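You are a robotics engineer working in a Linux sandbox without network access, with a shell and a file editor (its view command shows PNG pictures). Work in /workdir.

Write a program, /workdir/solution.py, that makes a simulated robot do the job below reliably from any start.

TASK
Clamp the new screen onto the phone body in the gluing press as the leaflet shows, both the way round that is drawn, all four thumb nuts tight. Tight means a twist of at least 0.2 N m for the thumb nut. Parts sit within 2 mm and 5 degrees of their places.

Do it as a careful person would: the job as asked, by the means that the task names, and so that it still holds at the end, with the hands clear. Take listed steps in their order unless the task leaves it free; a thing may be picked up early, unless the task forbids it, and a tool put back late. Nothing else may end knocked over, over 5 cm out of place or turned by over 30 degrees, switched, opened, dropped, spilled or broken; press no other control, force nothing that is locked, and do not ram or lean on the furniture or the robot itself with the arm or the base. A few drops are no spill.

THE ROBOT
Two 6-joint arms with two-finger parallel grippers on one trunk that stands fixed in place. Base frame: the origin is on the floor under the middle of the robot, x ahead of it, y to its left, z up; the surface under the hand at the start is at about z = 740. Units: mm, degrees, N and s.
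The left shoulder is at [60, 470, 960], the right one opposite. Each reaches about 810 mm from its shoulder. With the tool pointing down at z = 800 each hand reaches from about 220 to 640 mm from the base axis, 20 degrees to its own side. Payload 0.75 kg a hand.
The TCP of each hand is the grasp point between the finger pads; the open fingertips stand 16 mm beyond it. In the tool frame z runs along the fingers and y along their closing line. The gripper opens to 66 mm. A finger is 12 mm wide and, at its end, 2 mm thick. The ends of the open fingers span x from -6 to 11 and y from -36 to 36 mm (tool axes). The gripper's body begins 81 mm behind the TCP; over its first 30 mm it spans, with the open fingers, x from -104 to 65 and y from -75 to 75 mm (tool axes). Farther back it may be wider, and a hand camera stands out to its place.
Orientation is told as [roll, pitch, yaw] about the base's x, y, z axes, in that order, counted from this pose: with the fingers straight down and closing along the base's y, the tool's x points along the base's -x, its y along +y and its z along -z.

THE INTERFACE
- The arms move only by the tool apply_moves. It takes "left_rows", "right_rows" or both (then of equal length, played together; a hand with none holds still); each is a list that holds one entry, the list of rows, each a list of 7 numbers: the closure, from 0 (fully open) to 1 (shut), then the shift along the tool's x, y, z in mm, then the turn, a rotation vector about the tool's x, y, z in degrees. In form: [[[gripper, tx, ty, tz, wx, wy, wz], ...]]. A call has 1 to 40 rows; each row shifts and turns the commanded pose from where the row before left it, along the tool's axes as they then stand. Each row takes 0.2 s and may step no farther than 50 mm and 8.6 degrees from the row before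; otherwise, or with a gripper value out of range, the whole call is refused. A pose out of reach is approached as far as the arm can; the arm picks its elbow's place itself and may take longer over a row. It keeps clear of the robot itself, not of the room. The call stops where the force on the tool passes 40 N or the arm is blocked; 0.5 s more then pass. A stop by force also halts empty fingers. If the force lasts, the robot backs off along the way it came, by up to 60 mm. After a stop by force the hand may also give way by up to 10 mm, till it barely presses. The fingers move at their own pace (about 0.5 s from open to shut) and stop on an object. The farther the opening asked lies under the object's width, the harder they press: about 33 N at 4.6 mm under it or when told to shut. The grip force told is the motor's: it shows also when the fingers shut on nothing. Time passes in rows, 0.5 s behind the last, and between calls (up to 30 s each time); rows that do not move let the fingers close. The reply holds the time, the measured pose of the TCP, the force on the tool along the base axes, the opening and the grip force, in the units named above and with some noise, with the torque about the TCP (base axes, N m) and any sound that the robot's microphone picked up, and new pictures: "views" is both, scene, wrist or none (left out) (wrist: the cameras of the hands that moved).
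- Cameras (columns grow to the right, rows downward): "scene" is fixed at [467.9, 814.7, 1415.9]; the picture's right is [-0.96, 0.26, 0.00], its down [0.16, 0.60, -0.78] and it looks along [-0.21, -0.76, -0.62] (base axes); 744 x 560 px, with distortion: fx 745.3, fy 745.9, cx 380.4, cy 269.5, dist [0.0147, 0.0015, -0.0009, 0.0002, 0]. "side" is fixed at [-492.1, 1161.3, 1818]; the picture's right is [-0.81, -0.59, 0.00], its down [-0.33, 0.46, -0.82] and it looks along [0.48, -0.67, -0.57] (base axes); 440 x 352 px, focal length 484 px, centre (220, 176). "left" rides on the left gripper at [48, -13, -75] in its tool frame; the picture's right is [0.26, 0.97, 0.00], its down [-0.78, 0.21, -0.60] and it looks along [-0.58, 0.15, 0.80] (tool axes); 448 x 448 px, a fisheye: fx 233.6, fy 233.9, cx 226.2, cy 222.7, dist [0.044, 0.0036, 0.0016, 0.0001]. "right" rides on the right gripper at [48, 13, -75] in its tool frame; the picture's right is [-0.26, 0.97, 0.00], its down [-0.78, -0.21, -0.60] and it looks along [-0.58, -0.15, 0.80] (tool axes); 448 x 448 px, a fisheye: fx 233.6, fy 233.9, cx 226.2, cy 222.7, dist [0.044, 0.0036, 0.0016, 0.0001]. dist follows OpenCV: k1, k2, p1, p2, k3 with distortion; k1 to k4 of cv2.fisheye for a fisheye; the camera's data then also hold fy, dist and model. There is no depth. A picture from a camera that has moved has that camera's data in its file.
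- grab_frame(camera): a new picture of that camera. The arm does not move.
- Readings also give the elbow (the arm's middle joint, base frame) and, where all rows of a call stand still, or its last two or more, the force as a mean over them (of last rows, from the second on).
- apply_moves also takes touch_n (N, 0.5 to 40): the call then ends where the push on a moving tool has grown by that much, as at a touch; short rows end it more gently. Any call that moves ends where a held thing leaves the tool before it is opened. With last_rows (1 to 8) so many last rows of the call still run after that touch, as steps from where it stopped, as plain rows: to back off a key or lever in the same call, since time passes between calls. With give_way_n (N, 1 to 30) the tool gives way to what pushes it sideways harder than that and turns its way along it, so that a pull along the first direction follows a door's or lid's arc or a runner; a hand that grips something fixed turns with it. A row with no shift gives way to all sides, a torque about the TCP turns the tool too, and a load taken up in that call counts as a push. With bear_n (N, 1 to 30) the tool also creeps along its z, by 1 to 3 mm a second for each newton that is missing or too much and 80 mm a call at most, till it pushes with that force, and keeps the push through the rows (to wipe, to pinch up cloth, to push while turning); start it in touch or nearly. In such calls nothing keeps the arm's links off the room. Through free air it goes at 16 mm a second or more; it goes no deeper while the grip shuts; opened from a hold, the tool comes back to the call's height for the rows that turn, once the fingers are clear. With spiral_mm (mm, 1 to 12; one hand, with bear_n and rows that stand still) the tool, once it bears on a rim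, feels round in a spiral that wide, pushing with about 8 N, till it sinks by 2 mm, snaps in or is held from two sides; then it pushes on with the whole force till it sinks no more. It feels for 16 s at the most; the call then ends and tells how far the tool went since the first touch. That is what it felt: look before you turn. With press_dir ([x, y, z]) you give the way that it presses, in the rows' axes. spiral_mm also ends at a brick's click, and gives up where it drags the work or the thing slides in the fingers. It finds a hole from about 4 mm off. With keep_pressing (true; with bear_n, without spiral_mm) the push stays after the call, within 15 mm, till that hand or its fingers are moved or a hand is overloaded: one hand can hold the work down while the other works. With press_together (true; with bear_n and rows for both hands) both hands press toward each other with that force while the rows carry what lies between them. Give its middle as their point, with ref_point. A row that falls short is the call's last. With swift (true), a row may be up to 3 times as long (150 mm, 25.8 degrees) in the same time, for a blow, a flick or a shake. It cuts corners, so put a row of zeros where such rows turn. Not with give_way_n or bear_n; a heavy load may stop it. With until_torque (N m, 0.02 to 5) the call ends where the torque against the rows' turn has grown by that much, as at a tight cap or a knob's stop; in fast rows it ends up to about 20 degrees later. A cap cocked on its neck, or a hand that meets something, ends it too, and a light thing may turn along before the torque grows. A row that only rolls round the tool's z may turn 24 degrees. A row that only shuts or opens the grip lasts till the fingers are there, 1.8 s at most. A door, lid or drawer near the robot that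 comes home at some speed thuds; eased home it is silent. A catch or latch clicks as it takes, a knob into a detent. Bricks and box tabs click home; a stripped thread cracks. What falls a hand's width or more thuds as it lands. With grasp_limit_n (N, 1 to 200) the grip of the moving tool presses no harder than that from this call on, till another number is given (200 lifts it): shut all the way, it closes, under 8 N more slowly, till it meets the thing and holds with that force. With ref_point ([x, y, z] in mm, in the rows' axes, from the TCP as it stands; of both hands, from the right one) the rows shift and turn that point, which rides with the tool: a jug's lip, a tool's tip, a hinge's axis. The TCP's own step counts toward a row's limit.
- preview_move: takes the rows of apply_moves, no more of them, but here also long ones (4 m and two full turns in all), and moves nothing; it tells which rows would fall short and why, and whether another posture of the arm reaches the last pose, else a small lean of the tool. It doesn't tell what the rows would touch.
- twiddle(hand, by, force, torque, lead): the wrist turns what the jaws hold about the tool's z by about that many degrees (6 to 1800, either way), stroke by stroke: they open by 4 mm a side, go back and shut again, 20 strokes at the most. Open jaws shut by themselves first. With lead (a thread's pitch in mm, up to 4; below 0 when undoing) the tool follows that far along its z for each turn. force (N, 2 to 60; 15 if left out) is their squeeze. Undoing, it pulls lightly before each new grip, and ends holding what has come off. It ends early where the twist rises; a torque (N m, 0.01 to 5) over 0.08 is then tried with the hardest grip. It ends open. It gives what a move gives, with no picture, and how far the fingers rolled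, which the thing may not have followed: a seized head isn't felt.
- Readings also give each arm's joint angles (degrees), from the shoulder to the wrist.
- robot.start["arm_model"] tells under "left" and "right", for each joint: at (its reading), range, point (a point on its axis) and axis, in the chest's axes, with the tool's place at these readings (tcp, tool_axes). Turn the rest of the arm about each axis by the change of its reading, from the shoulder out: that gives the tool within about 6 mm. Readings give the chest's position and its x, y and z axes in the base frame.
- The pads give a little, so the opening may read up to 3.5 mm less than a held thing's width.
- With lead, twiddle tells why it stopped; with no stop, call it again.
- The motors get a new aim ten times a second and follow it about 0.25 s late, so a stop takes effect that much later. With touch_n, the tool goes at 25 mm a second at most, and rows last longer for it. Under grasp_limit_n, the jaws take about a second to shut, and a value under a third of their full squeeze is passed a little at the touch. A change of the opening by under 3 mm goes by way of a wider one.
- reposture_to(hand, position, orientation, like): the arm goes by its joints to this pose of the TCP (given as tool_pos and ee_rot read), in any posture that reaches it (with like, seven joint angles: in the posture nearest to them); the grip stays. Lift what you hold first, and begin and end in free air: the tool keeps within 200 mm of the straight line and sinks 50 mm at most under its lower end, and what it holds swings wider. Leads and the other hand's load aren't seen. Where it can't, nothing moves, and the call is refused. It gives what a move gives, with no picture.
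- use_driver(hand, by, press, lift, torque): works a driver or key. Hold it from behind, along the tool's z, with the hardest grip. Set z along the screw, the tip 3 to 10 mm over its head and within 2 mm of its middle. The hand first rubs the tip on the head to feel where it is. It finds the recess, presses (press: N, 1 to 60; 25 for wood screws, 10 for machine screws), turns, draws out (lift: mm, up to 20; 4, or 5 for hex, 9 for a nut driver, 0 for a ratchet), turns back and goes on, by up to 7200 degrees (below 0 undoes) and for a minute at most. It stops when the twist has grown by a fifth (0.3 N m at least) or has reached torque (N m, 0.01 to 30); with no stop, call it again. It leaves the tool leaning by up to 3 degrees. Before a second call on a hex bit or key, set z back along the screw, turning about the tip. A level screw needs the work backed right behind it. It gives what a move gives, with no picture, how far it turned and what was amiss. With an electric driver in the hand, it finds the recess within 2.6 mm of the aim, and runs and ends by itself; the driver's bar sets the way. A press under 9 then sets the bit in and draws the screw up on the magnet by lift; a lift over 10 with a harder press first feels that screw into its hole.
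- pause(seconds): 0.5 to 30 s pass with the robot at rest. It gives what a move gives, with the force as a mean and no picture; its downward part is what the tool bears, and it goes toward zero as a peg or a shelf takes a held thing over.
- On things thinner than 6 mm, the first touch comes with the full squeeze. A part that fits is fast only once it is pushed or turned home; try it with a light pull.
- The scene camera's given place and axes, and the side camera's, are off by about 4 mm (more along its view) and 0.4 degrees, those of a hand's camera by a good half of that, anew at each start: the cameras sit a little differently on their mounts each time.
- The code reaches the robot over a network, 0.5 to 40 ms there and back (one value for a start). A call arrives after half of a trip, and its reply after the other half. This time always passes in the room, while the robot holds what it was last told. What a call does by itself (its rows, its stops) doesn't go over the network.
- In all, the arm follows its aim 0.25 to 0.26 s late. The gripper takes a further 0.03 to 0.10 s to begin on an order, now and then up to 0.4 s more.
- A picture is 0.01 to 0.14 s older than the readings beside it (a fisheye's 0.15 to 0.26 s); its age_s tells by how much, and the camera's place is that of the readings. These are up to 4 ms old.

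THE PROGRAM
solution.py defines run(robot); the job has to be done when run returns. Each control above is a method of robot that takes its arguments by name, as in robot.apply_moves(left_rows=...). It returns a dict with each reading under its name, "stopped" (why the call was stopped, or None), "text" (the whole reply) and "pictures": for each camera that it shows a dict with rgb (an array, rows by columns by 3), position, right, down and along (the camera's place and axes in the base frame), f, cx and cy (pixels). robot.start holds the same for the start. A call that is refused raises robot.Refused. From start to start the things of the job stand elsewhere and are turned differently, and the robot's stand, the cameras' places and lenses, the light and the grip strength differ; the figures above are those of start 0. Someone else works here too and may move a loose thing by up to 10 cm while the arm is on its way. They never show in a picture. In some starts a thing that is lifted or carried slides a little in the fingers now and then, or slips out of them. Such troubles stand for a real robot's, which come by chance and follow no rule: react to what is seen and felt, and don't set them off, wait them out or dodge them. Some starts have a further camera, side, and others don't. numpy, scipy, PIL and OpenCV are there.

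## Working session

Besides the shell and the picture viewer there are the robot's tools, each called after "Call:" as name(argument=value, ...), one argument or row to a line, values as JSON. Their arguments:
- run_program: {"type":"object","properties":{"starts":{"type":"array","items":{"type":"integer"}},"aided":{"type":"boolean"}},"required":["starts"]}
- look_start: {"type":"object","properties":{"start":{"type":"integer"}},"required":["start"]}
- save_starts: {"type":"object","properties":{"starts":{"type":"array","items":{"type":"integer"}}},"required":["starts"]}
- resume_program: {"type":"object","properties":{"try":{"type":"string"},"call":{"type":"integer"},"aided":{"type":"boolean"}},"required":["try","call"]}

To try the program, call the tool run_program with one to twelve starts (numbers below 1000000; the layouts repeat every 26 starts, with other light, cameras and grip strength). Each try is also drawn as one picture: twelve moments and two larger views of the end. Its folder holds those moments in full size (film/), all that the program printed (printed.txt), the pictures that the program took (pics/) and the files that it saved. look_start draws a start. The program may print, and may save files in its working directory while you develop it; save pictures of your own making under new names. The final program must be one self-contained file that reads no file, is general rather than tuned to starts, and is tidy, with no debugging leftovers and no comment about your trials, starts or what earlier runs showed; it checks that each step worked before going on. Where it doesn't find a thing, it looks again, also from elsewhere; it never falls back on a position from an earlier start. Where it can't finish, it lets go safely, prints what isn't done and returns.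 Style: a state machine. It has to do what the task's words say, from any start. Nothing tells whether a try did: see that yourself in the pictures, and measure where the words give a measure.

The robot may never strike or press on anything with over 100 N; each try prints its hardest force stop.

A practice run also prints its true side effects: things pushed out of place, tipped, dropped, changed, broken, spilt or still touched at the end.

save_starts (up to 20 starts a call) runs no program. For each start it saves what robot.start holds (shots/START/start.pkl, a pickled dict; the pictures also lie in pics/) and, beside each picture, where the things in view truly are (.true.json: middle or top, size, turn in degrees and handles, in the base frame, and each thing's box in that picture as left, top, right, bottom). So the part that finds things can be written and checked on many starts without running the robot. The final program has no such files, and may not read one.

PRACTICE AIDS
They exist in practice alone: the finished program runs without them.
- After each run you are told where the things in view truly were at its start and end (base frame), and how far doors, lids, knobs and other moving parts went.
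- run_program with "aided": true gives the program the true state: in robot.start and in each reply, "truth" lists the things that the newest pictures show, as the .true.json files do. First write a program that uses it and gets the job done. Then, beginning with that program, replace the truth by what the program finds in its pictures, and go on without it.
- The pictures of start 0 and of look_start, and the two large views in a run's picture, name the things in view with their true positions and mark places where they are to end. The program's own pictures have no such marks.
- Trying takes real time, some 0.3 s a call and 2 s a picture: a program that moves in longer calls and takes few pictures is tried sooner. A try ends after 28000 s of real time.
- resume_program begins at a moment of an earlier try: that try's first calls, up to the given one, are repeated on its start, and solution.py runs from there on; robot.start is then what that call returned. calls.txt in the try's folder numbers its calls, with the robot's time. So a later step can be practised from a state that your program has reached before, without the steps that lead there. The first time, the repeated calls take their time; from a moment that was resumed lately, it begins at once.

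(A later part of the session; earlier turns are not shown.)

```bash
cd /workdir && cat src/a_geometry* src/b_view* src/c_shapes*
```

```text
"""Clamp the new screen onto the phone body in the gluing press.

Units are mm and radians.  A pose is a 4x4 matrix; a small motion is a
6-vector (shift, turn) in the frame that it moves.
"""
import contextlib
import copy
import functools
import itertools
from dataclasses import dataclass, replace

import cv2
import numpy as np
from scipy.optimize import linear_sum_assignment
from scipy.spatial import ConvexHull
from scipy.spatial.transform import Rotation

cv2.setNumThreads(1)

DEG = np.pi / 180
TABLE = 740.0
UP = np.array([0.0, 0.0, 1.0])


class Trouble(Exception):
    """A step did not work; it may be tried again."""


# ---------------------------------------------------------------- rigid motions

def rx(a):
    c, s = np.cos(a), np.sin(a)
    return np.array([[1, 0, 0], [0, c, -s], [0, s, c]])


def ry(a):
    c, s = np.cos(a), np.sin(a)
    return np.array([[c, 0, s], [0, 1, 0], [-s, 0, c]])


def rz(a):
    c, s = np.cos(a), np.sin(a)
    return np.array([[c, -s, 0], [s, c, 0], [0, 0, 1]])


def unit(v):
    v = np.asarray(v, float)
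    return v / (np.linalg.norm(v, axis=-1, keepdims=True) + 1e-12)


def pose(R=None, p=(0, 0, 0)):
    T = np.eye(4)
    if R is not None:
        T[:3, :3] = R
    T[:3, 3] = p
    return T


def shifted(T, d):
    """The pose moved by d along the world's axes."""
    return pose(T[:3, :3], T[:3, 3] + d)


def inv(T):
    return pose(T[:3, :3].T, -T[:3, :3].T @ T[:3, 3])


def carry(T, points):
    return np.asarray(points, float) @ T[:3, :3].T + T[:3, 3]


def turn(v):
    return cv2.Rodrigues(np.array(v, float))[0]


def turn_vector(R):
    return Rotation.from_matrix(R).as_rotvec()


def turn_onto(a, b):
    """The shortest turn that takes the direction a to b."""
    axis = np.cross(a, b)
    return turn(unit(axis) * np.arctan2(np.linalg.norm(axis), np.dot(a, b)))


def motion(x):
    return pose(turn(x[3:]), x[:3])


def motion_of(T):
    return np.r_[T[:3, 3], turn_vector(T[:3, :3])]


def adjoint(T):
    R = T[:3, :3]
    A = np.zeros((6, 6))
    A[:3, :3] = A[3:, 3:] = R
    A[:3, 3:] = np.cross(T[:3, 3], R.T).T
    return A


def yaw_of(T):
    return np.arctan2(T[1, 0], T[0, 0])


def lean_of(T):
    """The angle between a pose's z axis and the vertical line."""
    return np.arccos(np.minimum(1.0, np.abs(T[..., 2, 2])))


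def wrap(a, period=2 * np.pi):
    return (a + period / 2) % period - period / 2


def spread(*sigmas):
    """A covariance from three deviations in mm and three in degrees."""
    return np.diag(np.array(sigmas, float) * [1, 1, 1, DEG, DEG, DEG]) ** 2


def apart(a, b):
    """The horizontal distance between two poses."""
    return np.hypot(*(a[:2, 3] - b[:2, 3]))


# ---------------------------------------------------------------- the robot's build

HANDS = ("left", "right")
SHOULDER = {"left": np.array([60.0, 470.0, 960.0]), "right": np.array([60.0, -470.0, 960.0])}
UPPER_ARM, FOREARM, HAND = np.array([59.55, 0.0, 300.0]), 300.0, 199.75
DOWN = np.diag([-1.0, 1.0, -1.0])
WIDE = 66.0
REACH = 598.0
TIP = np.array([2.5, 0.0, 16.4])


def forward(side, q):
    """The tool's pose at these joint angles, and its Jacobian in the tool's frame."""
    R1 = rz(q[0])
    R2 = R1 @ ry(q[1])
    R3 = R2 @ ry(q[2])
    R4 = R3 @ rz(q[3])
    R5 = R4 @ ry(q[4])
    R6 = R5 @ rz(q[5])
    shoulder = SHOULDER[side]
    elbow = shoulder + R2 @ UPPER_ARM
    wrist = elbow + R3[:, 2] * FOREARM
    tcp = wrist + R6[:, 2] * HAND
    axes = np.array([UP, R1[:, 1], R1[:, 1], R3[:, 2], R4[:, 1], R5[:, 2]])
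    levers = tcp - np.array([shoulder, shoulder, elbow, wrist, wrist, wrist])
    return pose(R6, tcp), np.vstack([(np.cross(axes, levers) @ R6).T, (axes @ R6).T])


def stretch(side, T):
    """How far the wrist is from the shoulder at this tool pose (or these poses)."""
    return np.linalg.norm(T[..., :3, 3] - T[..., :3, 2] * HAND - SHOULDER[side], axis=-1)


def joints(side, T):
    """The elbow-up joint angles for a tool pose (or for several)."""
    x, y, z = np.moveaxis(T[..., :3, 3] - T[..., :3, 2] * HAND - SHOULDER[side], -1, 0)
    upper, crank = np.linalg.norm(UPPER_ARM), np.arctan2(UPPER_ARM[0], UPPER_ARM[2])
    bend = np.arccos(np.clip((x * x + y * y + z * z - upper ** 2 - FOREARM ** 2) / (2 * upper * FOREARM), -1, 1))
    swing = np.arctan2(y, x)
    shoulder = (np.arctan2(np.hypot(x, y), z) - crank
                - np.arctan2(FOREARM * np.sin(bend), upper + FOREARM * np.cos(bend)))
    pitch = shoulder + bend + crank
    along = np.stack([np.cos(swing) * np.sin(pitch), np.sin(swing) * np.sin(pitch), np.cos(pitch)], -1)
    across = np.stack([-np.sin(swing), np.cos(swing), 0 * swing], -1)
    M = np.stack([np.cross(across, along), across, along], -2) @ T[..., :3, :3]
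    return np.stack([swing, shoulder, bend + crank, np.arctan2(M[..., 1, 2], M[..., 0, 2]),
                     np.arccos(np.clip(M[..., 2, 2], -1, 1)), np.arctan2(M[..., 2, 1], -M[..., 2, 0])], -1)


def within_reach(side, T, reach=REACH):
    """The pose, drawn level toward the shoulder as far as the arm needs."""
    w = T[:3, 3] - T[:3, 2] * HAND - SHOULDER[side]
    over = np.hypot(*w[:2]) - np.sqrt(reach ** 2 - w[2] ** 2)
    return shifted(T, -max(over, 0.0) * unit(w * (1, 1, 0)))


def hand_at(x, y, z, lean=0.0):
    """A tool pose with the fingers down, tipped forward by lean degrees."""
    return pose(ry(-lean * DEG) @ DOWN, (x, y, z))


def nominal_mount(side):
    """The hand camera's pose in the tool's frame, as built."""
    s = 1 if side == "right" else -1
    return pose(rz((90 + s * 14.83) * DEG) @ rx(-36.6 * DEG), (47.65, s * 12.65, -75.0))


def read_pose(side, reply):
    """The tool's pose by the motors; a picture's axes tell its turn more finely."""
    R = Rotation.from_euler("xyz", reply[side + "_ee_rot"], degrees=True).as_matrix() @ DOWN
    picture = reply["pictures"].get(side)
    if picture is not None:
        axes = np.array([picture["right"], picture["down"], picture["along"]]).T
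        R = Rotation.from_matrix(axes @ nominal_mount(side)[:3, :3].T).as_matrix()
    return pose(R, reply[side + "_tool_pos"])


# ---------------------------------------------------------------- pictures

def ring(radius, z, n=24, centre=(0, 0)):
    a = (np.arange(n) + 0.5) * 2 * np.pi / n
    return np.c_[centre[0] + radius * np.cos(a), centre[1] + radius * np.sin(a), np.full(n, float(z))]


# One finger as convex pieces in the tool's frame, y counted from its gripping face.
FINGER_PIECES = (
    np.array([(-2, 0, 16.3), (7, 0, 16.8), (7.5, 2.4, 16.8), (-2, 2.2, 16.3), (9.2, 4.7, 12), (15.7, 18.1, -20),
              (17, 22, -36), (17, 5, -36), (-27, 6.6, -55), (-27, 26, -55)]),
    np.array([(x, y, z) for x, z, _ in ring(10, 0, 10, (17.5, -45)) for y in (4.5, 28)]),
    np.array([(x, y, z) for x, z in ((-24, -54), (20, -50), (20, -74), (-24, -74)) for y in (5.5, 27)]),
)


def fingers(opening):
    return [(piece + (0, opening / 2, 0)) * (1, s, 1) for piece in FINGER_PIECES for s in (1, -1)]


def grown(image, by):
    """An image with its high values spread by so many pixels, or its low ones if by is negative."""
    disc = cv2.getStructuringElement(cv2.MORPH_ELLIPSE, (2 * abs(by) + 1,) * 2)
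    return (cv2.dilate if by > 0 else cv2.erode)(image, disc)


def lattice(reach, gap, heights=(0,)):
    steps = np.arange(-(reach // gap), reach // gap + 1) * gap
    return np.array(list(itertools.product(steps, steps, heights)))


@functools.lru_cache(4)
def fisheye_rays(shape, fx, fy, cx, cy, d):
    """The direction that each pixel looks in."""
    x, y = np.meshgrid((np.arange(shape[1]) - cx) / fx, (np.arange(shape[0]) - cy) / fy)
    t = r = np.hypot(x, y) + 1e-9
    for _ in range(6):
        s = t * t
        t = r / (1 + s * (d[0] + s * (d[1] + s * (d[2] + s * d[3]))))
    return np.dstack([x / r * np.sin(t), y / r * np.sin(t), np.cos(t)])


def colours(rgb):
    """Lightness, green against red and green against blue; shadows leave the last two alone."""
    r, g, b = cv2.split(rgb)
    return cv2.merge([(r + 2 * g + b - 24) / 10.2, 100 * np.log(g / r), 100 * np.log(g / b)])


@dataclass
class Edges:
    """Points on a thing's edges, the way to the outside there, and the step in colour that way."""
    point: np.ndarray
    along: np.ndarray
    outward: np.ndarray
    step: np.ndarray

    @staticmethod
    def of(point, along, outward, step):
        return Edges(*(np.broadcast_to(np.asarray(v, float), (len(point), 3)) for v in (point, along, outward, step)))

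    @staticmethod
    def join(parts):
        return Edges(*(np.concatenate(column) for column in zip(*(vars(p).values() for p in parts))))

    def __getitem__(self, keep):
        return Edges(*(v[keep] for v in vars(self).values()))

    def moved(self, T, gain):
        return Edges(carry(T, self.point), self.along @ T[:3, :3].T, self.outward @ T[:3, :3].T, gain * self.step)


@dataclass
class Fit:
    """A thing's pose in a camera's frame, how well it is known, and how well the edges agree."""
    X: np.ndarray
    info: np.ndarray
    share: float
    count: int


class View:
    """One picture of a hand's fisheye camera."""

    def __init__(self, side, reply):
        self.side = side
        self.lens = reply["pictures"][side]
        self.read = read_pose(side, reply)
        self.opening = reply[side + "_opening"]
        self.rgb = cv2.GaussianBlur(self.lens["rgb"].astype(np.float32), (0, 0), 0.6) + 6
        self.colour = colours(self.rgb)
        self.free = np.zeros(self.colour.shape[:2], np.uint8)
        cv2.circle(self.free, (int(self.lens["cx"]), int(self.lens["cy"])), 256, 1, -1)
        self.free[:2] = self.free[:, :2] = self.free[:, -2:] = self.free[405:] = 0
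        self.slopes = [cv2.GaussianBlur(cv2.Sobel(self.colour, cv2.CV_32F, *d) / 8, (0, 0), 1.2) for d in ((1, 0), (0, 1))]

    def project(self, q):
        c, d = self.lens, self.lens["dist"]
        r = np.hypot(q[..., 0], q[..., 1]) + 1e-9
        t = np.arctan2(r, q[..., 2])
        s = t * t
        k = t * (1 + s * (d[0] + s * (d[1] + s * (d[2] + s * d[3])))) / r
        return np.stack([c["f"] * q[..., 0] * k + c["cx"], c["fy"] * q[..., 1] * k + c["cy"]], -1)

    def rays(self):
        c = self.lens
        return fisheye_rays(self.free.shape, c["f"], c["fy"], c["cx"], c["cy"], tuple(c["dist"]))

    @staticmethod
    def sample(image, uv, mode=cv2.INTER_LINEAR):
        shape = uv.shape[:-1]
        grid = uv.reshape(-1, shape[-1], 2).astype(np.float32)
        return cv2.remap(image, grid, None, mode).reshape(shape + image.shape[2:])

    def outline(self, X, pieces):
        """The pixels that these convex pieces cover."""
        mask = np.zeros_like(self.free)
        for piece in pieces:
            q = carry(X, piece)
            q = np.vstack([q] + [(w * q[:, None] + (1 - w) * q).reshape(-1, 3) for w in (0.25, 0.5)][:2 * (len(q) < 30)])
            q = q[q[:, 2] > 0.25 * np.linalg.norm(q, axis=1)]
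            if len(q) > 2:
                hull = cv2.convexHull(np.round(self.project(q) * 16).astype(np.int32))
                cv2.fillConvexPoly(mask, hull, 1, shift=4)
        return mask

    def without(self, X, pieces, margin=2):
        """This view with what the pieces cover left out."""
        view = copy.copy(self)
        view.free = self.free & (1 - grown(self.outline(X, pieces), margin))
        return view

    def normals(self, X, edges):
        """Where the edges' points fall in the picture, and the way to the outside there."""
        q, R = carry(X, edges.point), X[:3, :3]
        uv = self.project(q)
        t = unit(self.project(q + 0.05 * edges.along @ R.T) - uv)
        n = np.c_[-t[:, 1], t[:, 0]]
        out = self.project(q + 0.05 * edges.outward @ R.T) - uv
        return uv, n * np.where((out * n).sum(1) < 0, -1, 1)[:, None]

    def find_edges(self, uv, n, edges, reach):
        """The likeliest step in colour within reach of each point, across its edge."""
        k = np.arange(-reach - 1.5, reach + 1.51, 0.5)
        t = np.c_[n[:, 1], -n[:, 0]]
        grid = (uv[:, None, None] + n[:, None, None] * k[:, None]
                + t[:, None, None] * np.array([-1.0, 0.0, 1.0])[:, None, None])
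        rgb = self.sample(self.rgb, grid, cv2.INTER_CUBIC).mean(1)
        tint = 100 * rgb / np.maximum(rgb.mean(1, keepdims=True), 6)
        colour = np.dstack([rgb @ (1, 2, 1) / 10.2, tint @ (-1, 1, 0), tint @ (0, 1, -1)])
        free = self.sample(self.free, grid[:, 1], cv2.INTER_NEAREST) > 0
        power = ((colour[:, 4:] - colour[:, :-4]) / 2 * edges.step[:, None]).sum(2)
        before, here, after, k = power[:, :-2], power[:, 1:-1], power[:, 2:], k[3:-3]
        peak = (here >= after) & (here > before) & (here > 1) & free[:, 4:-2] & free[:, 2:-4]
        merit = peak * np.sqrt(np.abs(here)) * np.exp(-0.5 * (k / (0.8 * reach)) ** 2)
        best = np.arange(len(uv)), merit.argmax(1)
        curve = np.minimum(before[best] - 2 * here[best] + after[best], -1e-6)
        offset = k[best[1]] + 0.25 * (before[best] - after[best]) / curve
        return uv + n * offset[:, None], merit[best] > 0

    def search(self, model, starts, shifts):
        """Of these poses, each moved by these shifts in its own frame, the one whose edges show best."""
        best = -np.inf, starts[0]
        for X in starts:
            edges = model(inv(X)[:3, 3])
            edges = edges[::max(1, len(edges.point) // 80)]
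            n = self.normals(X, edges)[1]
            uv = self.project(carry(X, edges.point + shifts[:, None]))
            step = (self.sample(self.slopes[0], uv) * n[:, :1] + self.sample(self.slopes[1], uv) * n[:, 1:]) * edges.step
            score = np.where(self.sample(self.free, uv, cv2.INTER_NEAREST), np.clip(step.sum(2), -0.5, 2), 0.4).mean(1)
            if score.max() > best[0]:
                best = score.max(), X @ pose(p=shifts[score.argmax()])
        return best[1]

    def fit(self, model, X0, cov, start=None, reaches=(6, 4, 3, 2, 2)):
        """Move a thing from start till its edges lie on the picture's, held back by the belief X0, cov."""
        X = X0 if start is None else start
        prior = np.linalg.inv(cov)
        for reach in reaches:
            edges = model(inv(X)[:3, 3])
            if len(edges.point):
                edges = edges[self.sample(self.free, self.project(carry(X, edges.point)), cv2.INTER_NEAREST) > 0]
            if len(edges.point) < 8:
                return Fit(X0, np.zeros((6, 6)), 0.0, 0)
            uv, n = self.normals(X, edges)
            target, found = self.find_edges(uv, n, edges, reach)
            for width in (0.5, 0.3, 0.25):
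                q = carry(X, edges.point)
                uv = self.project(q)
                slope = np.stack([((self.project(q + 0.01 * X[:3, j]) - uv) * n).sum(1) * 100 for j in range(3)], 1)
                J = np.c_[slope, np.cross(edges.point, slope)]
                miss = ((target - uv) * n).sum(1)
                weight = found / (1 + (miss / (reach * width)) ** 2) ** 2
                info = (J.T * weight) @ J
                X = X @ motion(np.linalg.solve(info + prior, J.T @ (weight * miss) - prior @ motion_of(inv(X0) @ X)))
        agree = found & (np.abs(miss) < 0.8)
        fit = Fit(X, info, agree.mean(), int(agree.sum()))
        self.debug = fit.debug = (uv, agree, miss, edges, n, target, found)  # DEV
        return fit


# ---------------------------------------------------------------- what the things look like

def stations(a, b, gap):
    a, b = np.asarray(a, float), np.asarray(b, float)
    n = max(1, round(np.linalg.norm(b - a) / gap))
    return a + (b - a) * ((np.arange(n) + 0.5) / n)[:, None]


def drawn(corners, gap, step):
    """The edges of a level figure whose corners run anticlockwise."""
    corners = np.asarray(corners, float)
    return Edges.join([Edges.of(stations(a, b, gap), unit(b - a), np.cross(unit(b - a), UP), step)
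                       for a, b in zip(corners, np.roll(corners, -1, 0))])


def oblong(length, width, z, radius=0.0, centre=(0, 0)):
    """The corners of a level rectangle, rounded by radius."""
    arc = np.linspace(0, np.pi / 2, 4) if radius else np.zeros(1)
    return np.array([(centre[0] + sx * (length / 2 - radius) + radius * np.cos(a + k * np.pi / 2),
                      centre[1] + sy * (width / 2 - radius) + radius * np.sin(a + k * np.pi / 2), z)
                     for k, (sx, sy) in enumerate(((1, 1), (-1, 1), (-1, -1), (1, -1))) for a in arc])


def prism(corners, height):
    return np.vstack([corners, corners + height * UP])


def planes_of(piece):
    return np.unique(ConvexHull(piece).equations.round(5), axis=0)


def crossing(planes, points, eye, margin=0.0):
    """How far along the sight from each point to the eye it leaves a convex piece; -inf where it misses it."""
    rate, height = unit(eye - points) @ planes[:, :3].T + 1e-9, points @ planes[:, :3].T + planes[:, 3] - margin
    enter = np.where(rate < 0, -height / rate, -np.inf).max(1)
    leave = np.where(rate > 0, -height / rate, np.inf).min(1)
    return np.where(enter < leave, leave, -np.inf)


class Shape:
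    """A thing made of convex pieces, with marks on its top faces; its origin is on its underside."""

    def __init__(self, pieces, gap, step, marks=()):
        self.pieces = [np.asarray(piece, float) for piece in pieces]
        self.marks = list(marks)
        self.planes = [planes_of(piece) for piece in self.pieces]
        edges, faces, owner = [], [], []
        for k, piece in enumerate(self.pieces):
            hull = ConvexHull(piece)
            for i, neighbours in enumerate(hull.neighbors):
                for corner, j in enumerate(neighbours):
                    n1, n2 = hull.equations[i, :3], hull.equations[j, :3]
                    if i < j and n1 @ n2 < 0.999:
                        a, b = piece[np.delete(hull.simplices[i], corner)]
                        points = stations(a, b, gap)
                        edges.append(Edges.of(points, unit(b - a), unit(n1 + n2), step))
                        faces += [(n1, n2)] * len(points)
                        owner += [k] * len(points)
        self.edges, self.faces, self.owner = Edges.join(edges), np.array(faces), np.array(owner)

    def __call__(self, eye):
        """The outline and the marks as seen from eye."""
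        facing = (self.faces * (eye - self.edges.point)[:, None]).sum(2) > 0
        rim = facing[:, 0] != facing[:, 1]
        edges, owner = self.edges[rim], self.owner[rim]
        sight = unit(eye - edges.point)
        beside = edges.point + 0.5 * unit(edges.outward - sight * (sight * edges.outward).sum(1)[:, None])
        clear = np.ones(len(owner), bool)
        for k, planes in enumerate(self.planes if len(self.planes) > 1 else ()):
            clear &= np.isinf(crossing(planes, beside, eye)) | (owner == k)
        return Edges.join([edges[clear]] + [mark[unit(eye - mark.point)[:, 2] > 0.3] for mark in self.marks])


def finger_edges(opening):
    """The fingers' outline where it stands against the room, in the tool's frame."""
    lines = (((-2.55, 0.34, 13.0), (-25.05, 6.52, -50.0), 2.5, (-1, -1, 0)),
             ((7.0, 0.05, 16.7), (-2.0, -0.05, 16.15), 1.1, (0, -1, 1)),
             ((15.67, 18.14, -20.0), (9.18, 4.67, 12.0), 1.7, (1, 1, 1)))
    parts = []
    for s in (1, -1):
        for a, b, gap, outward in lines:
            a, b = (np.add(v, (0, opening / 2, 0)) * (1, s, 1) for v in (a, b))
            parts.append(Edges.of(stations(a, b, gap), unit(b - a), np.multiply(outward, (1, s, 1)), (0.4, 0, 0)))
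    return Edges.join(parts)
```

```bash
cd /workdir && cat src/d_world* src/e_kinds* src/f_find*
```

```text
# ---------------------------------------------------------------- where things are

class World:
    """A Kalman filter over each arm's errors, the press's pose, and the pose of the one thing in question.

    An arm's error is an offset in each joint, and a small wander of the tool that fades as the arm moves.
    """
    OFFSETS = np.array([0.7, 0.7, 0.7, 2.2, 2.2, 2.2]) * DEG
    WANDER = spread(0.8, 0.8, 0.8, 0.35, 0.35, 0.35)
    SLOT = {"left": slice(0, 12), "right": slice(12, 24), "press": slice(24, 30), "thing": slice(30, 36)}

    def __init__(self):
        self.mount = {side: nominal_mount(side) for side in HANDS}
        self.error = {side: np.zeros(12) for side in HANDS}
        self.last = {side: None for side in HANDS}
        self.pose = {"press": np.eye(4), "thing": np.eye(4)}
        self.cov = np.zeros((36, 36))
        for side in HANDS:
            k = self.SLOT[side].start
            self.cov[k:k + 6, k:k + 6] = np.diag(self.OFFSETS ** 2)
            self.cov[k + 6:k + 12, k + 6:k + 12] = self.WANDER

    def true(self, side, read):
        """Where the tool is when the motors read this pose."""
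        return forward(side, joints(side, read) + self.error[side][:6])[0] @ motion(self.error[side][6:])

    def reading(self, side, T):
        """The joint angles that the motors read when the tool is at T."""
        return joints(side, T @ inv(motion(self.error[side][6:]))) - self.error[side][:6]

    def camera(self, view):
        return self.true(view.side, view.read) @ self.mount[view.side]

    def calibrate(self, view):
        """Find how the camera sits on its mount from the fingers' outline."""
        edges = finger_edges(view.opening)
        fit = view.fit(lambda eye: edges, inv(nominal_mount(view.side)), spread(2, 2, 2.5, 0.15, 0.15, 0.15),
                       reaches=(12, 8, 5, 3, 2, 2))
        if fit.share > 0.6:
            self.mount[view.side] = inv(fit.X)
        return fit.share > 0.6

    def travel(self, side, read):
        """Let the tool's wander fade over the way that the arm has gone."""
        if self.last[side] is not None:
            step = motion_of(inv(self.last[side]) @ read)
            keep = np.exp(-np.linalg.norm(step[:3]) / 500 - np.linalg.norm(step[3:]) / 1.5 - 0.01)
            k = slice(self.SLOT[side].start + 6, self.SLOT[side].stop)
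            self.error[side][6:] *= keep
            self.cov[k] *= keep
            self.cov[:, k] *= keep
            self.cov[k, k] += (1 - keep ** 2) * self.WANDER
        self.last[side] = read

    def suppose(self, slot, T, cov):
        k = self.SLOT[slot]
        self.pose[slot] = T
        self.cov[k] = self.cov[:, k] = 0
        self.cov[k, k] = cov

    def respin(self, slot, angle):
        """Turn the frame of a round thing about its own axis."""
        k, A = self.SLOT[slot], adjoint(pose(rz(-angle)))
        self.pose[slot] = self.pose[slot] @ pose(rz(angle))
        self.cov[k] = A @ self.cov[k]
        self.cov[:, k] = self.cov[:, k] @ A.T

    def doubt(self, slot, cov):
        self.cov[self.SLOT[slot], self.SLOT[slot]] += cov

    def expect(self, view, slot):
        """A thing's pose in the camera's frame, its covariance, and its derivative by the state."""
        side = view.side
        tool = self.true(side, view.read)
        back = -adjoint(inv(self.pose[slot]) @ tool)
        H = np.zeros((6, 36))
        H[:, self.SLOT[side]] = np.hstack([back @ forward(side, joints(side, view.read))[1], back])
        H[:, self.SLOT[slot]] = np.eye(6)
        X = inv(tool @ self.mount[side]) @ self.pose[slot]
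        return X, H @ self.cov @ H.T + spread(0.1, 0.1, 0.15, 0.04, 0.04, 0.04), H

    def absorb(self, view, slot, fit):
        X0, S, H = self.expect(view, slot)
        Si = np.linalg.inv(S)
        gain = self.cov @ H.T @ Si
        change = gain @ motion_of(inv(X0) @ fit.X)
        self.cov = self.cov - gain @ (S - np.linalg.inv(fit.info + Si)) @ gain.T
        self.cov = (self.cov + self.cov.T) / 2
        for side in HANDS:
            self.error[side] = self.error[side] + change[self.SLOT[side]]
        for name in self.pose:
            self.pose[name] = self.pose[name] @ motion(change[self.SLOT[name]])


# ---------------------------------------------------------------- the things of the job

@dataclass(eq=False)
class Kind:
    """A kind of thing: its looks, the coloured patch that gives it away, and how it is gripped."""
    name: str
    shapes: tuple
    tint: str
    area: tuple             # the patch's least and greatest area
    period: float           # the turn after which the thing looks the same; 0 if it is round
    rest: float             # the likeliest height of its underside
    gate: float = 0.0       # the height in the press at which it meets what guides it
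    grips: tuple = ()       # x, y, the tool's yaw in degrees and the width, in the thing's frame
    band: tuple = (0, 0)    # the heights on the thing between which the fingertips hold it
    pieces: list = None
    patch: list = None

    def __post_init__(self):
        self.pieces = self.pieces or [piece for shape in self.shapes for piece in shape.pieces]
        self.patch = self.patch or self.pieces
        self.corners = np.vstack(self.pieces)
        self.mark = np.vstack(self.patch).mean(0)
        self.radius = np.hypot(*self.corners[:, :2].T).max()
        self.small = self.radius < 30

    def __call__(self, eye):
        return Edges.join([shape(eye) for shape in self.shapes])

    def alike(self):
        """The turns that leave the thing as it was."""
        return [pose(rz(a)) for a in np.arange(0, 2 * np.pi - 0.01, self.period or 15 * DEG)]


def arrow(tip, foot, half, z):
    return np.array([(tip, 0, z), (foot, -half, z), (foot, half, z)], float)


def across(width, spots=(0, -14, 14, -26, 26)):
    return tuple((x, 0, yaw, width) for x in spots for yaw in (0, 180))


def all_round(width):
    return tuple((0, 0, yaw, width) for yaw in range(0, 360, 15))


QUARTERS = ((1, 1), (-1, 1), (-1, -1), (1, -1))
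STUDS = [(92.0 * sx, 34.3 * sy) for sx, sy in QUARTERS]
BASE_TOP, PIN_TOP, BLOCK_TOP, STUD_TOP = 14.0, 22.5, 30.8, 54.7
POSTS = [prism(ring(r, BASE_TOP, 8, stud), top - BASE_TOP) for stud in STUDS for r, top in ((6.5, 34), (4, STUD_TOP))]
BASE_ARROW, SCREEN_ARROW = arrow(-106.6, -84, 13.25, BASE_TOP), arrow(-46.7, -30.1, 10.05, 3)
BASE_RIM, BASE_MARK = drawn(oblong(220, 110, BASE_TOP), 2.5, (0, 0.6, 0)), drawn(BASE_ARROW, 1.5, (0, 0.15, 0))
LEG = np.array([(x, y, z) for x, z in ((0, 0), (13.1, 0), (13.1, 16.8), (1.7, 16.8), (0, 14.6)) for y in (-16, 13.1)])
BOARD = oblong(31.9, 46.9, 8, centre=(-41.3, 0))
HANDLE = prism(oblong(68, 15, 8), 23.5)

PRESS = Kind(
    "press", (lambda eye: Edges.join([BASE_RIM, BASE_MARK]),), "orange", (60, 520), 2 * np.pi, TABLE,
    pieces=[prism(oblong(220, 110, 0), BASE_TOP)] + POSTS, patch=[BASE_ARROW])
BLOCK = Kind(
    "corner block", (Shape([LEG, LEG[:, [1, 0, 2]]], 1.2, (0.5, 0, 0),
                           [drawn(ring(2.7, 16.8, 12, hole), 2, (0.6, 0, 0)) for hole in ((8, -8), (-8, 8))]),),
    "black", (330, 1700), 2 * np.pi, 744, PIN_TOP, band=(4, 16.8),
    grips=tuple((x, y, yaw + flip, width) for flip in (0, 180) for x, y, yaw, width in (
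        (6.55, -1.45, 0, 29.1), (-1.45, 6.55, 90, 29.1), (6.55, -10, 90, 13.1), (-10, 6.55, 0, 13.1))))
PAD = Kind(
    "silicone pad", (Shape([prism(oblong(126.4, 58.3, 0, 3.5), 5)], 2.5, (0, 0.1, -0.05)),),
    "red", (3000, 11000), np.pi, 751, BLOCK_TOP, across(58), (0.5, 5))
BODY = Kind(
    "phone body", (Shape([prism(oblong(126.8, 58.4, 0, 5), 8)], 2.5, (0, 0.12, -0.1),
                         [drawn(BOARD, 2.5, (0, -0.15, 0)), drawn(oblong(60.5, 45.1, 8, centre=(9.05, 0)), 2.5, (0.4, 0, 0)),
                          drawn(oblong(13.8, 46.9, 8, centre=(50.4, 0)), 2.5, (0.4, 0, 0))]),),
    "green", (500, 2000), 2 * np.pi, 751, BLOCK_TOP, across(58), (1.5, 8), patch=[BOARD])
SCREEN = Kind(
    "screen", (Shape([prism(oblong(126, 58.1, 0, 5.5), 3)], 2.5, (-0.2, 0, 0),
                     [drawn(oblong(98.9, 52.3, 3, centre=(0.8, 0)), 2.5, (0.15, 0, 0)),
                      drawn(SCREEN_ARROW, 1.5, (-0.2, 0.05, 0))]),),
    "orange", (60, 350), 2 * np.pi, 751, BLOCK_TOP, across(58), (-0.7, 3), patch=[SCREEN_ARROW])
PLATE = Kind(
    "pressure plate", (Shape([prism(oblong(212, 94, 0), 8)], 3, (0.3, -1.0, 0),
                             [drawn(ring(4.6, 8, 10, stud), 3, (-0.3, 1.0, 0)) for stud in STUDS]),
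                       Shape([HANDLE], 2, (0.3, 0, 0))),
    "black", (750, 4500), np.pi, 741, STUD_TOP, across(15, (0,)), (13, 31.5), patch=[HANDLE])
WASHER = Kind(
    "washer", (Shape([prism(ring(10, 0), 3.8)], 2, (-0.3, 0, 0), [drawn(ring(4.4, 3.8, 16), 2, (0.3, 0, 0))]),),
    "white", (150, 520), 0, 749, STUD_TOP, all_round(20), (-1, 3.8))
NUT = Kind(
    "thumb nut", (Shape([prism(ring(13.25, 6), 8.2), prism(ring(7.3, 0, 16), 6)], 1.7, (0, 0.1, -0.1),
                        [drawn(ring(4.3, 14.2, 16), 2, (0.3, 0, 0))]),),
    "brass", (280, 1100), 0, 743, STUD_TOP, all_round(26.5), (3.5, 14.2))
PARTS = (BLOCK, PAD, BODY, SCREEN, PLATE, WASHER, NUT)


@dataclass(eq=False)
class Thing:
    """A loose part in the room's frame, or a part's place in the press's frame."""
    kind: Kind
    pose: np.ndarray
    merit: float = 0.0
    fallen: bool = False


# The leaflet's steps, each with its places in the press, whose arrow points along -x.
STEPS = (
    [Thing(BLOCK, pose(rz(k * np.pi / 2), (63.4 * sx, 29.4 * sy, BASE_TOP))) for k, (sx, sy) in enumerate(QUARTERS)],
    [Thing(PAD, pose(p=(0, 0, BASE_TOP)))],
    [Thing(BODY, pose(p=(0, 0, 19)))],
    [Thing(SCREEN, pose(p=(0, 0, 27)))],
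    [Thing(PAD, pose(p=(0, 0, 30)))],
    [Thing(PLATE, pose(p=(0, 0, 35)))],
    [Thing(WASHER, pose(p=(*stud, 43))) for stud in STUDS],
    [Thing(NUT, pose(p=(*stud, 47))) for stud in STUDS],
)


def assembly(placed, glass):
    """The press with these parts in it.  The base's rim does not show through the plate, whose pose is glass."""
    solids = [(None, planes_of(post)) for post in POSTS]
    solids += [(t, planes_of(carry(t.pose, piece))) for t in placed for piece in (t.kind.patch if t.kind is PLATE else t.kind.pieces)]
    pane = None if glass is None else planes_of(carry(glass, PLATE.pieces[0]))
    showing = [(t, 4) for t in placed if t.kind is PAD][-1:] + [(t, 1) for t in placed if t.kind in (PLATE, WASHER)]

    def edges(eye):
        parts = [(None, BASE_RIM), (None, BASE_MARK)]
        if pane is not None:
            parts = [(None, BASE_RIM[crossing(pane, BASE_RIM.point, eye, 1.5) < 0]), (None, BASE_MARK.moved(np.eye(4), 2))]
            parts += [(t, t.kind(carry(inv(t.pose), eye)).moved(t.pose, gain)) for t, gain in showing]
        return Edges.join([part[np.all([crossing(planes, part.point, eye, 1.0) < 3.5 for t, planes in solids
                                        if t is None or t is not owner], 0)] for owner, part in parts])

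    return replace(PRESS, shapes=(edges,))


# ---------------------------------------------------------------- what is on the table

# Colours as lightness in per cent of the table's, and as the two tints less the table's.
TINTS = {
    "black": lambda L, a, b: L < 55,
    "brass": lambda L, a, b: (b > 34) & (a < -16) & (a > -75),
    "white": lambda L, a, b: (L > 108) & (np.abs(b + 2) < 13) & (a < -8) & (a > -28),
    "red": lambda L, a, b: (a < -60) & (b < 35),
    "orange": lambda L, a, b: (a < -55) & (b > 38),
    "green": lambda L, a, b: (a > 26) & (b > 12),
    "floor": lambda L, a, b: (L > 58) & (L < 112) & (a > -13) & (a < 8) & (b > -18) & (b < 7),
}
CELL, CORNER, CELLS = 2.0, np.array([100.0, -700.0]), (700, 450)
LEAFLET_SLOPE, WALL_DEPTH = np.tan(55 * DEG), 170.0


def cells(points):
    """The column and row of each point in a map of the table."""
    return np.clip(np.round((points[..., :2] - CORNER) / CELL), 0, (CELLS[1] - 1, CELLS[0] - 1)).astype(np.int32)


@dataclass
class Find:
    """A thing seen in a picture: the guess that the fit began from, and how its colour fills and surrounds it."""
    thing: Thing
    guess: np.ndarray
    doubt: np.ndarray
    fit: Fit
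    inside: float
    around: float


class Bench:
    """The loose parts, the parts that are in the press, and the leaflets that stand behind them."""

    def __init__(self, world):
        self.world = world
        self.loose, self.placed = [], {}
        self.table_colour, self.calibrated = {}, {}
        self.paper, self.floor = np.zeros(CELLS, np.uint8), np.zeros(CELLS, np.uint8)

    @property
    def press(self):
        return self.world.pose["press"]

    def see(self, view):
        """Ready a picture for use: leave out the fingers, and measure its colours against the table's."""
        side = view.side
        if not self.calibrated.get(side) and view.opening > WIDE - 3:
            self.calibrated[side] = self.world.calibrate(view)
        view = view.without(inv(self.world.mount[side]), fingers(view.opening))
        if side not in self.table_colour:
            ground, usable, _ = self.ground(view, TABLE)
            colour = view.colour[usable & (np.abs(ground[..., 0] - 430) < 180)]
            green = (colour[:, 0] > 30) & (np.abs(colour[:, 1] - 18) < 12) & (np.abs(colour[:, 2] - 9) < 14)
            self.table_colour[side] = np.median(colour[green], axis=0)
        L, a, b = self.table_colour[side]
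        view.tints = 100 * view.colour[..., 0] / L, view.colour[..., 1] - a, view.colour[..., 2] - b
        return view

    def ground(self, view, z):
        """Where each pixel's ray meets this height, whether it does so steeply enough, and the area it covers."""
        camera = self.world.camera(view)
        rays = view.rays() @ camera[:3, :3].T
        steep, height = np.maximum(-rays[..., 2], 0.05), camera[2, 3] - z
        return (camera[:3, 3] + rays * (height / steep)[..., None], (view.free > 0) & (steep > 0.4),
                (height / view.lens["f"]) ** 2 / steep ** 3)

    def chart(self, view):
        """Enter leaflets and bare table in the map; gives the view without the leaflets."""
        ground, usable, area = self.ground(view, TABLE)
        spots = cells(ground)
        count, label = cv2.connectedComponents(grown((TINTS["white"](*view.tints) & usable).astype(np.uint8), 1))
        paper = np.zeros(CELLS, np.uint8)
        for k in np.flatnonzero(np.bincount(label.ravel(), (area * usable).ravel(), count)[1:] > 7000) + 1:
            sheet = (label == k) & usable
            if np.median(ground[sheet][:, 0]) > 520:
                cv2.fillConvexPoly(paper, cv2.convexHull(spots[sheet]), 1)
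        view = copy.copy(view)
        view.free = view.free & (1 - paper[spots[..., 1], spots[..., 0]])
        bare = spots[grown((TINTS["floor"](*view.tints) & usable).astype(np.uint8) & view.free, -1) > 0]
        self.floor[bare[:, 1], bare[:, 0]] = 1
        self.paper |= paper
        return view

    def backdrop(self):
        """The heights of the leaflets, and of the wall in the gap between them."""
        rows = np.flatnonzero(self.paper.any(1))
        if len(rows) < 20:
            return np.full(CELLS, TABLE - 5, np.float32)
        front = self.paper[rows].argmax(1)
        lines = [(np.percentile(front - k * rows, 15), k) for k in np.arange(-0.2, 0.2, 0.01)]
        start, k = max(lines, key=lambda line: (np.abs(front - line[0] - line[1] * rows - 1) < 3).sum())
        row, column = np.indices(CELLS)
        depth = CELL * (column - start - k * row)
        lane = np.clip(np.round(row + k * depth / CELL), 0, CELLS[0] - 1).astype(int)
        bare = self.floor.copy()
        for thing in self.loose:
            cv2.circle(bare, cells(thing.pose[:3, 3]).tolist(), 11, 1, -1)
        near = (depth > 16) & (depth < 50)
        gap = (np.bincount(lane[near], bare[near], CELLS[0]) > 4).astype(np.uint8)[:, None]
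        gap = grown(grown(grown(gap, 8), -24), 16)[lane, 0] & (depth < WALL_DEPTH)
        return np.where((depth > 0) & (gap == 0), TABLE + depth * LEAFLET_SLOPE, TABLE - 5).astype(np.float32)

    def heights(self, but=None):
        """A map of how high everything stands, with small margins."""
        heights = grown(self.backdrop(), 3)
        standing = ([(PRESS, self.press)] + [(t.kind, self.press @ t.pose) for place, t in self.placed.items() if place is not but]
                    + [(t.kind, t.pose) for t in self.loose if t is not but])
        pieces = [carry(T, piece) for kind, T in standing for piece in kind.pieces]
        things = np.zeros(CELLS, np.float32)
        for piece in sorted(pieces, key=lambda piece: piece[:, 2].max()):
            cv2.fillConvexPoly(things, cv2.convexHull(cells(piece)), float(piece[:, 2].max()))
        return np.maximum(heights, things)

    @staticmethod
    def patch_match(view, kind, X):
        """How well the kind's colour fills its patch at this pose, and how far it runs on round the patch."""
        tinted, patch = TINTS[kind.tint](*view.tints), view.outline(X, kind.patch)
        inside, around = grown(patch, -1) & view.free, (grown(patch, 5) - grown(patch, 2)) & view.free
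        return (tinted[inside > 0].mean(), tinted[around > 0].mean()) if inside.any() and around.any() else (0.0, 0.0)

    def examine(self, view, kind, mark, reach, rest, fallen=False):
        """A find of a thing whose patch lies within reach of this point of the room; a fallen one may lie askew."""
        back = inv(self.world.camera(view))
        about = lambda R, point: pose(R, point - R @ kind.mark)
        gap = max(3, 300 / kind.radius) * DEG
        turns = np.arange(0, kind.period or gap, gap)
        X = view.search(kind, [back @ about(rz(a), mark) for a in turns], lattice(reach, 2.5))
        T = inv(back) @ X
        mark, R = carry(T, kind.mark), T[:3, :3]
        ray = (mark - inv(back)[:3, 3]) / (mark[2] - inv(back)[2, 3])
        level = [back @ about(R @ rz(a * gap), mark + ray * dz) for a in ((-0.7, 0, 0.7) if kind.period else (0,))
                 for dz in ((-5, 0, 5) if kind.small else (-14, -7, 0, 7, 14))]
        X = view.search(kind, level, lattice(3, 1.5))
        T, doubt, fit = self.weigh(view, kind, X, rest, 0.7)
        askew = []
        if kind.small and fit.share < (0.9 if np.linalg.norm(X[:3, 3]) < 220 else 0.65 * (kind is NUT or fallen)):
            askew = [back @ about(turn(lean * DEG * axis) @ R, mark)
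                     for axis in ring(1, 0, 12) for lean in ((43, 25) if kind is NUT else (15,))]
        elif fallen and not kind.small:
            askew = [X @ motion(np.array([0, 0, dz, roll * DEG, pitch * DEG, yaw * DEG])) for dz, roll, pitch, yaw
                     in itertools.product((-6, 0, 6), (-10, 0, 10), (-10, -5, 0, 5, 10), (-3, 0, 3))]
        if askew:
            other = self.weigh(view, kind, view.search(kind, askew, lattice(3 if kind.small else 6, 1.5)), rest, 10)
            if other[2].share > fit.share + 0.12 and (lean_of(inv(back) @ other[2].X) > 7 * DEG or not kind.small):
                T, doubt, fit = other
        inside, around = self.patch_match(view, kind, fit.X)
        trace(view, "find", kind, fit, inside - around)  # DEV
        merit = fit.share + inside - around - np.linalg.norm(fit.X[:3, 3]) / 1000
        return Find(Thing(kind, inv(back) @ fit.X, merit, fallen), T, doubt, fit, inside, around)

    def weigh(self, view, kind, X, rest, lean):
        """Fit a thing from this start, knowing only about how high it rests and how far it may lean."""
        T = self.world.camera(view) @ X
        T[2, 3] = rest
        doubt = spread(15, 15, 0.2, 0.1, 0.1, 6) if kind is PRESS else spread(15, 15, 5, lean, lean, 6 if kind.period else 0.01)
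        self.world.suppose("thing", T, doubt)
        X0, S, _ = self.world.expect(view, "thing")
        return T, doubt, view.fit(kind, X0, S, X, (4, 3, 2, 2) if lean < 1 or kind.small else (7, 5, 4, 3, 2, 2))

    def find(self, view, kind, raised=0):
        """The things of this kind that the view shows, the clearest first; fallen ones are sought raised by so much."""
        rest = kind.rest + raised
        ground, usable, area = self.ground(view, rest + kind.mark[2])
        count, label = cv2.connectedComponents((TINTS[kind.tint](*view.tints) & usable).astype(np.uint8))
        total, finds = np.bincount(label.ravel(), area.ravel(), count), []
        for k in np.flatnonzero((total[1:] > kind.area[0]) & (total[1:] < kind.area[1])) + 1:
            mark = np.average(ground[label == k], 0, area[label == k])
            if 180 < mark[0] < 800 and abs(mark[1]) < 600:
                find = self.examine(view, kind, mark, 18 if kind in (PAD, PLATE) else 5, rest, raised > 0)
                match = find.inside - find.around
                if find.fit.count > 20 and find.fit.share > 0.55 and match > 0.5 and find.fit.share + match > 1.3:
                    finds.append(find)
        return sorted(finds, key=lambda find: -find.thing.merit)

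    def locate(self, view, thing):
        """A find of a listed thing from close by, or None."""
        kind = thing.kind
        find = self.examine(view, kind, carry(thing.pose, kind.mark), 23, max(thing.pose[2, 3], kind.rest), thing.fallen)
        if find.fit.count > 30 and find.fit.share > 0.55 and find.fit.share + find.inside > 1.35:
            return find
        return next((find for find in self.find(view, kind) if apart(find.thing.pose, thing.pose) < 32), None)

    def adopt(self, view, slot, find):
        """Follow this find from now on."""
        self.world.suppose(slot, find.guess, find.doubt)
        self.world.absorb(view, slot, find.fit)

    def enter(self, thing):
        """List a loose part, unless it is listed from a better picture or lies in the press."""
        near = lambda T: apart(T, thing.pose) < 0.5 * thing.kind.radius + 22
        if any(t.kind is thing.kind and near(self.press @ t.pose) for t in self.placed.values()):
            return
        same = [t for t in self.loose if t.kind is thing.kind and near(t.pose)]
        thing.pose[2, 3] = max(thing.pose[2, 3], thing.kind.rest - 2)
        if all(t.merit < thing.merit for t in same):
            self.loose = [t for t in self.loose if t not in same] + [thing]

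    def follow(self, view, slot, kind):
        """Look for a thing where it is expected, and take in what is seen."""
        X0, S, _ = self.world.expect(view, slot)
        reach = np.clip(3 * np.sqrt(S[0, 0] + S[1, 1]), 4, 18)
        swing = min(3 * np.sqrt(S[5, 5]), 8 * DEG) * (kind.period > 0)
        starts = [X0 @ pose(rz(a)) for a in np.linspace(-swing, swing, 1 + 2 * int(swing * kind.radius / 2))]
        X = view.search(kind, starts if len(starts) > 1 else [X0], lattice(reach, 1.5, (-reach / 3, 0, reach / 3)))
        fit = view.fit(kind, X0, S, X, (4, 3, 2, 2))
        trace(view, "follow", kind, fit, motion_of(inv(X0) @ fit.X))  # DEV
        if fit.share < 0.55 or fit.count < 20:
            return False
        self.world.absorb(view, slot, fit)
        return True
```

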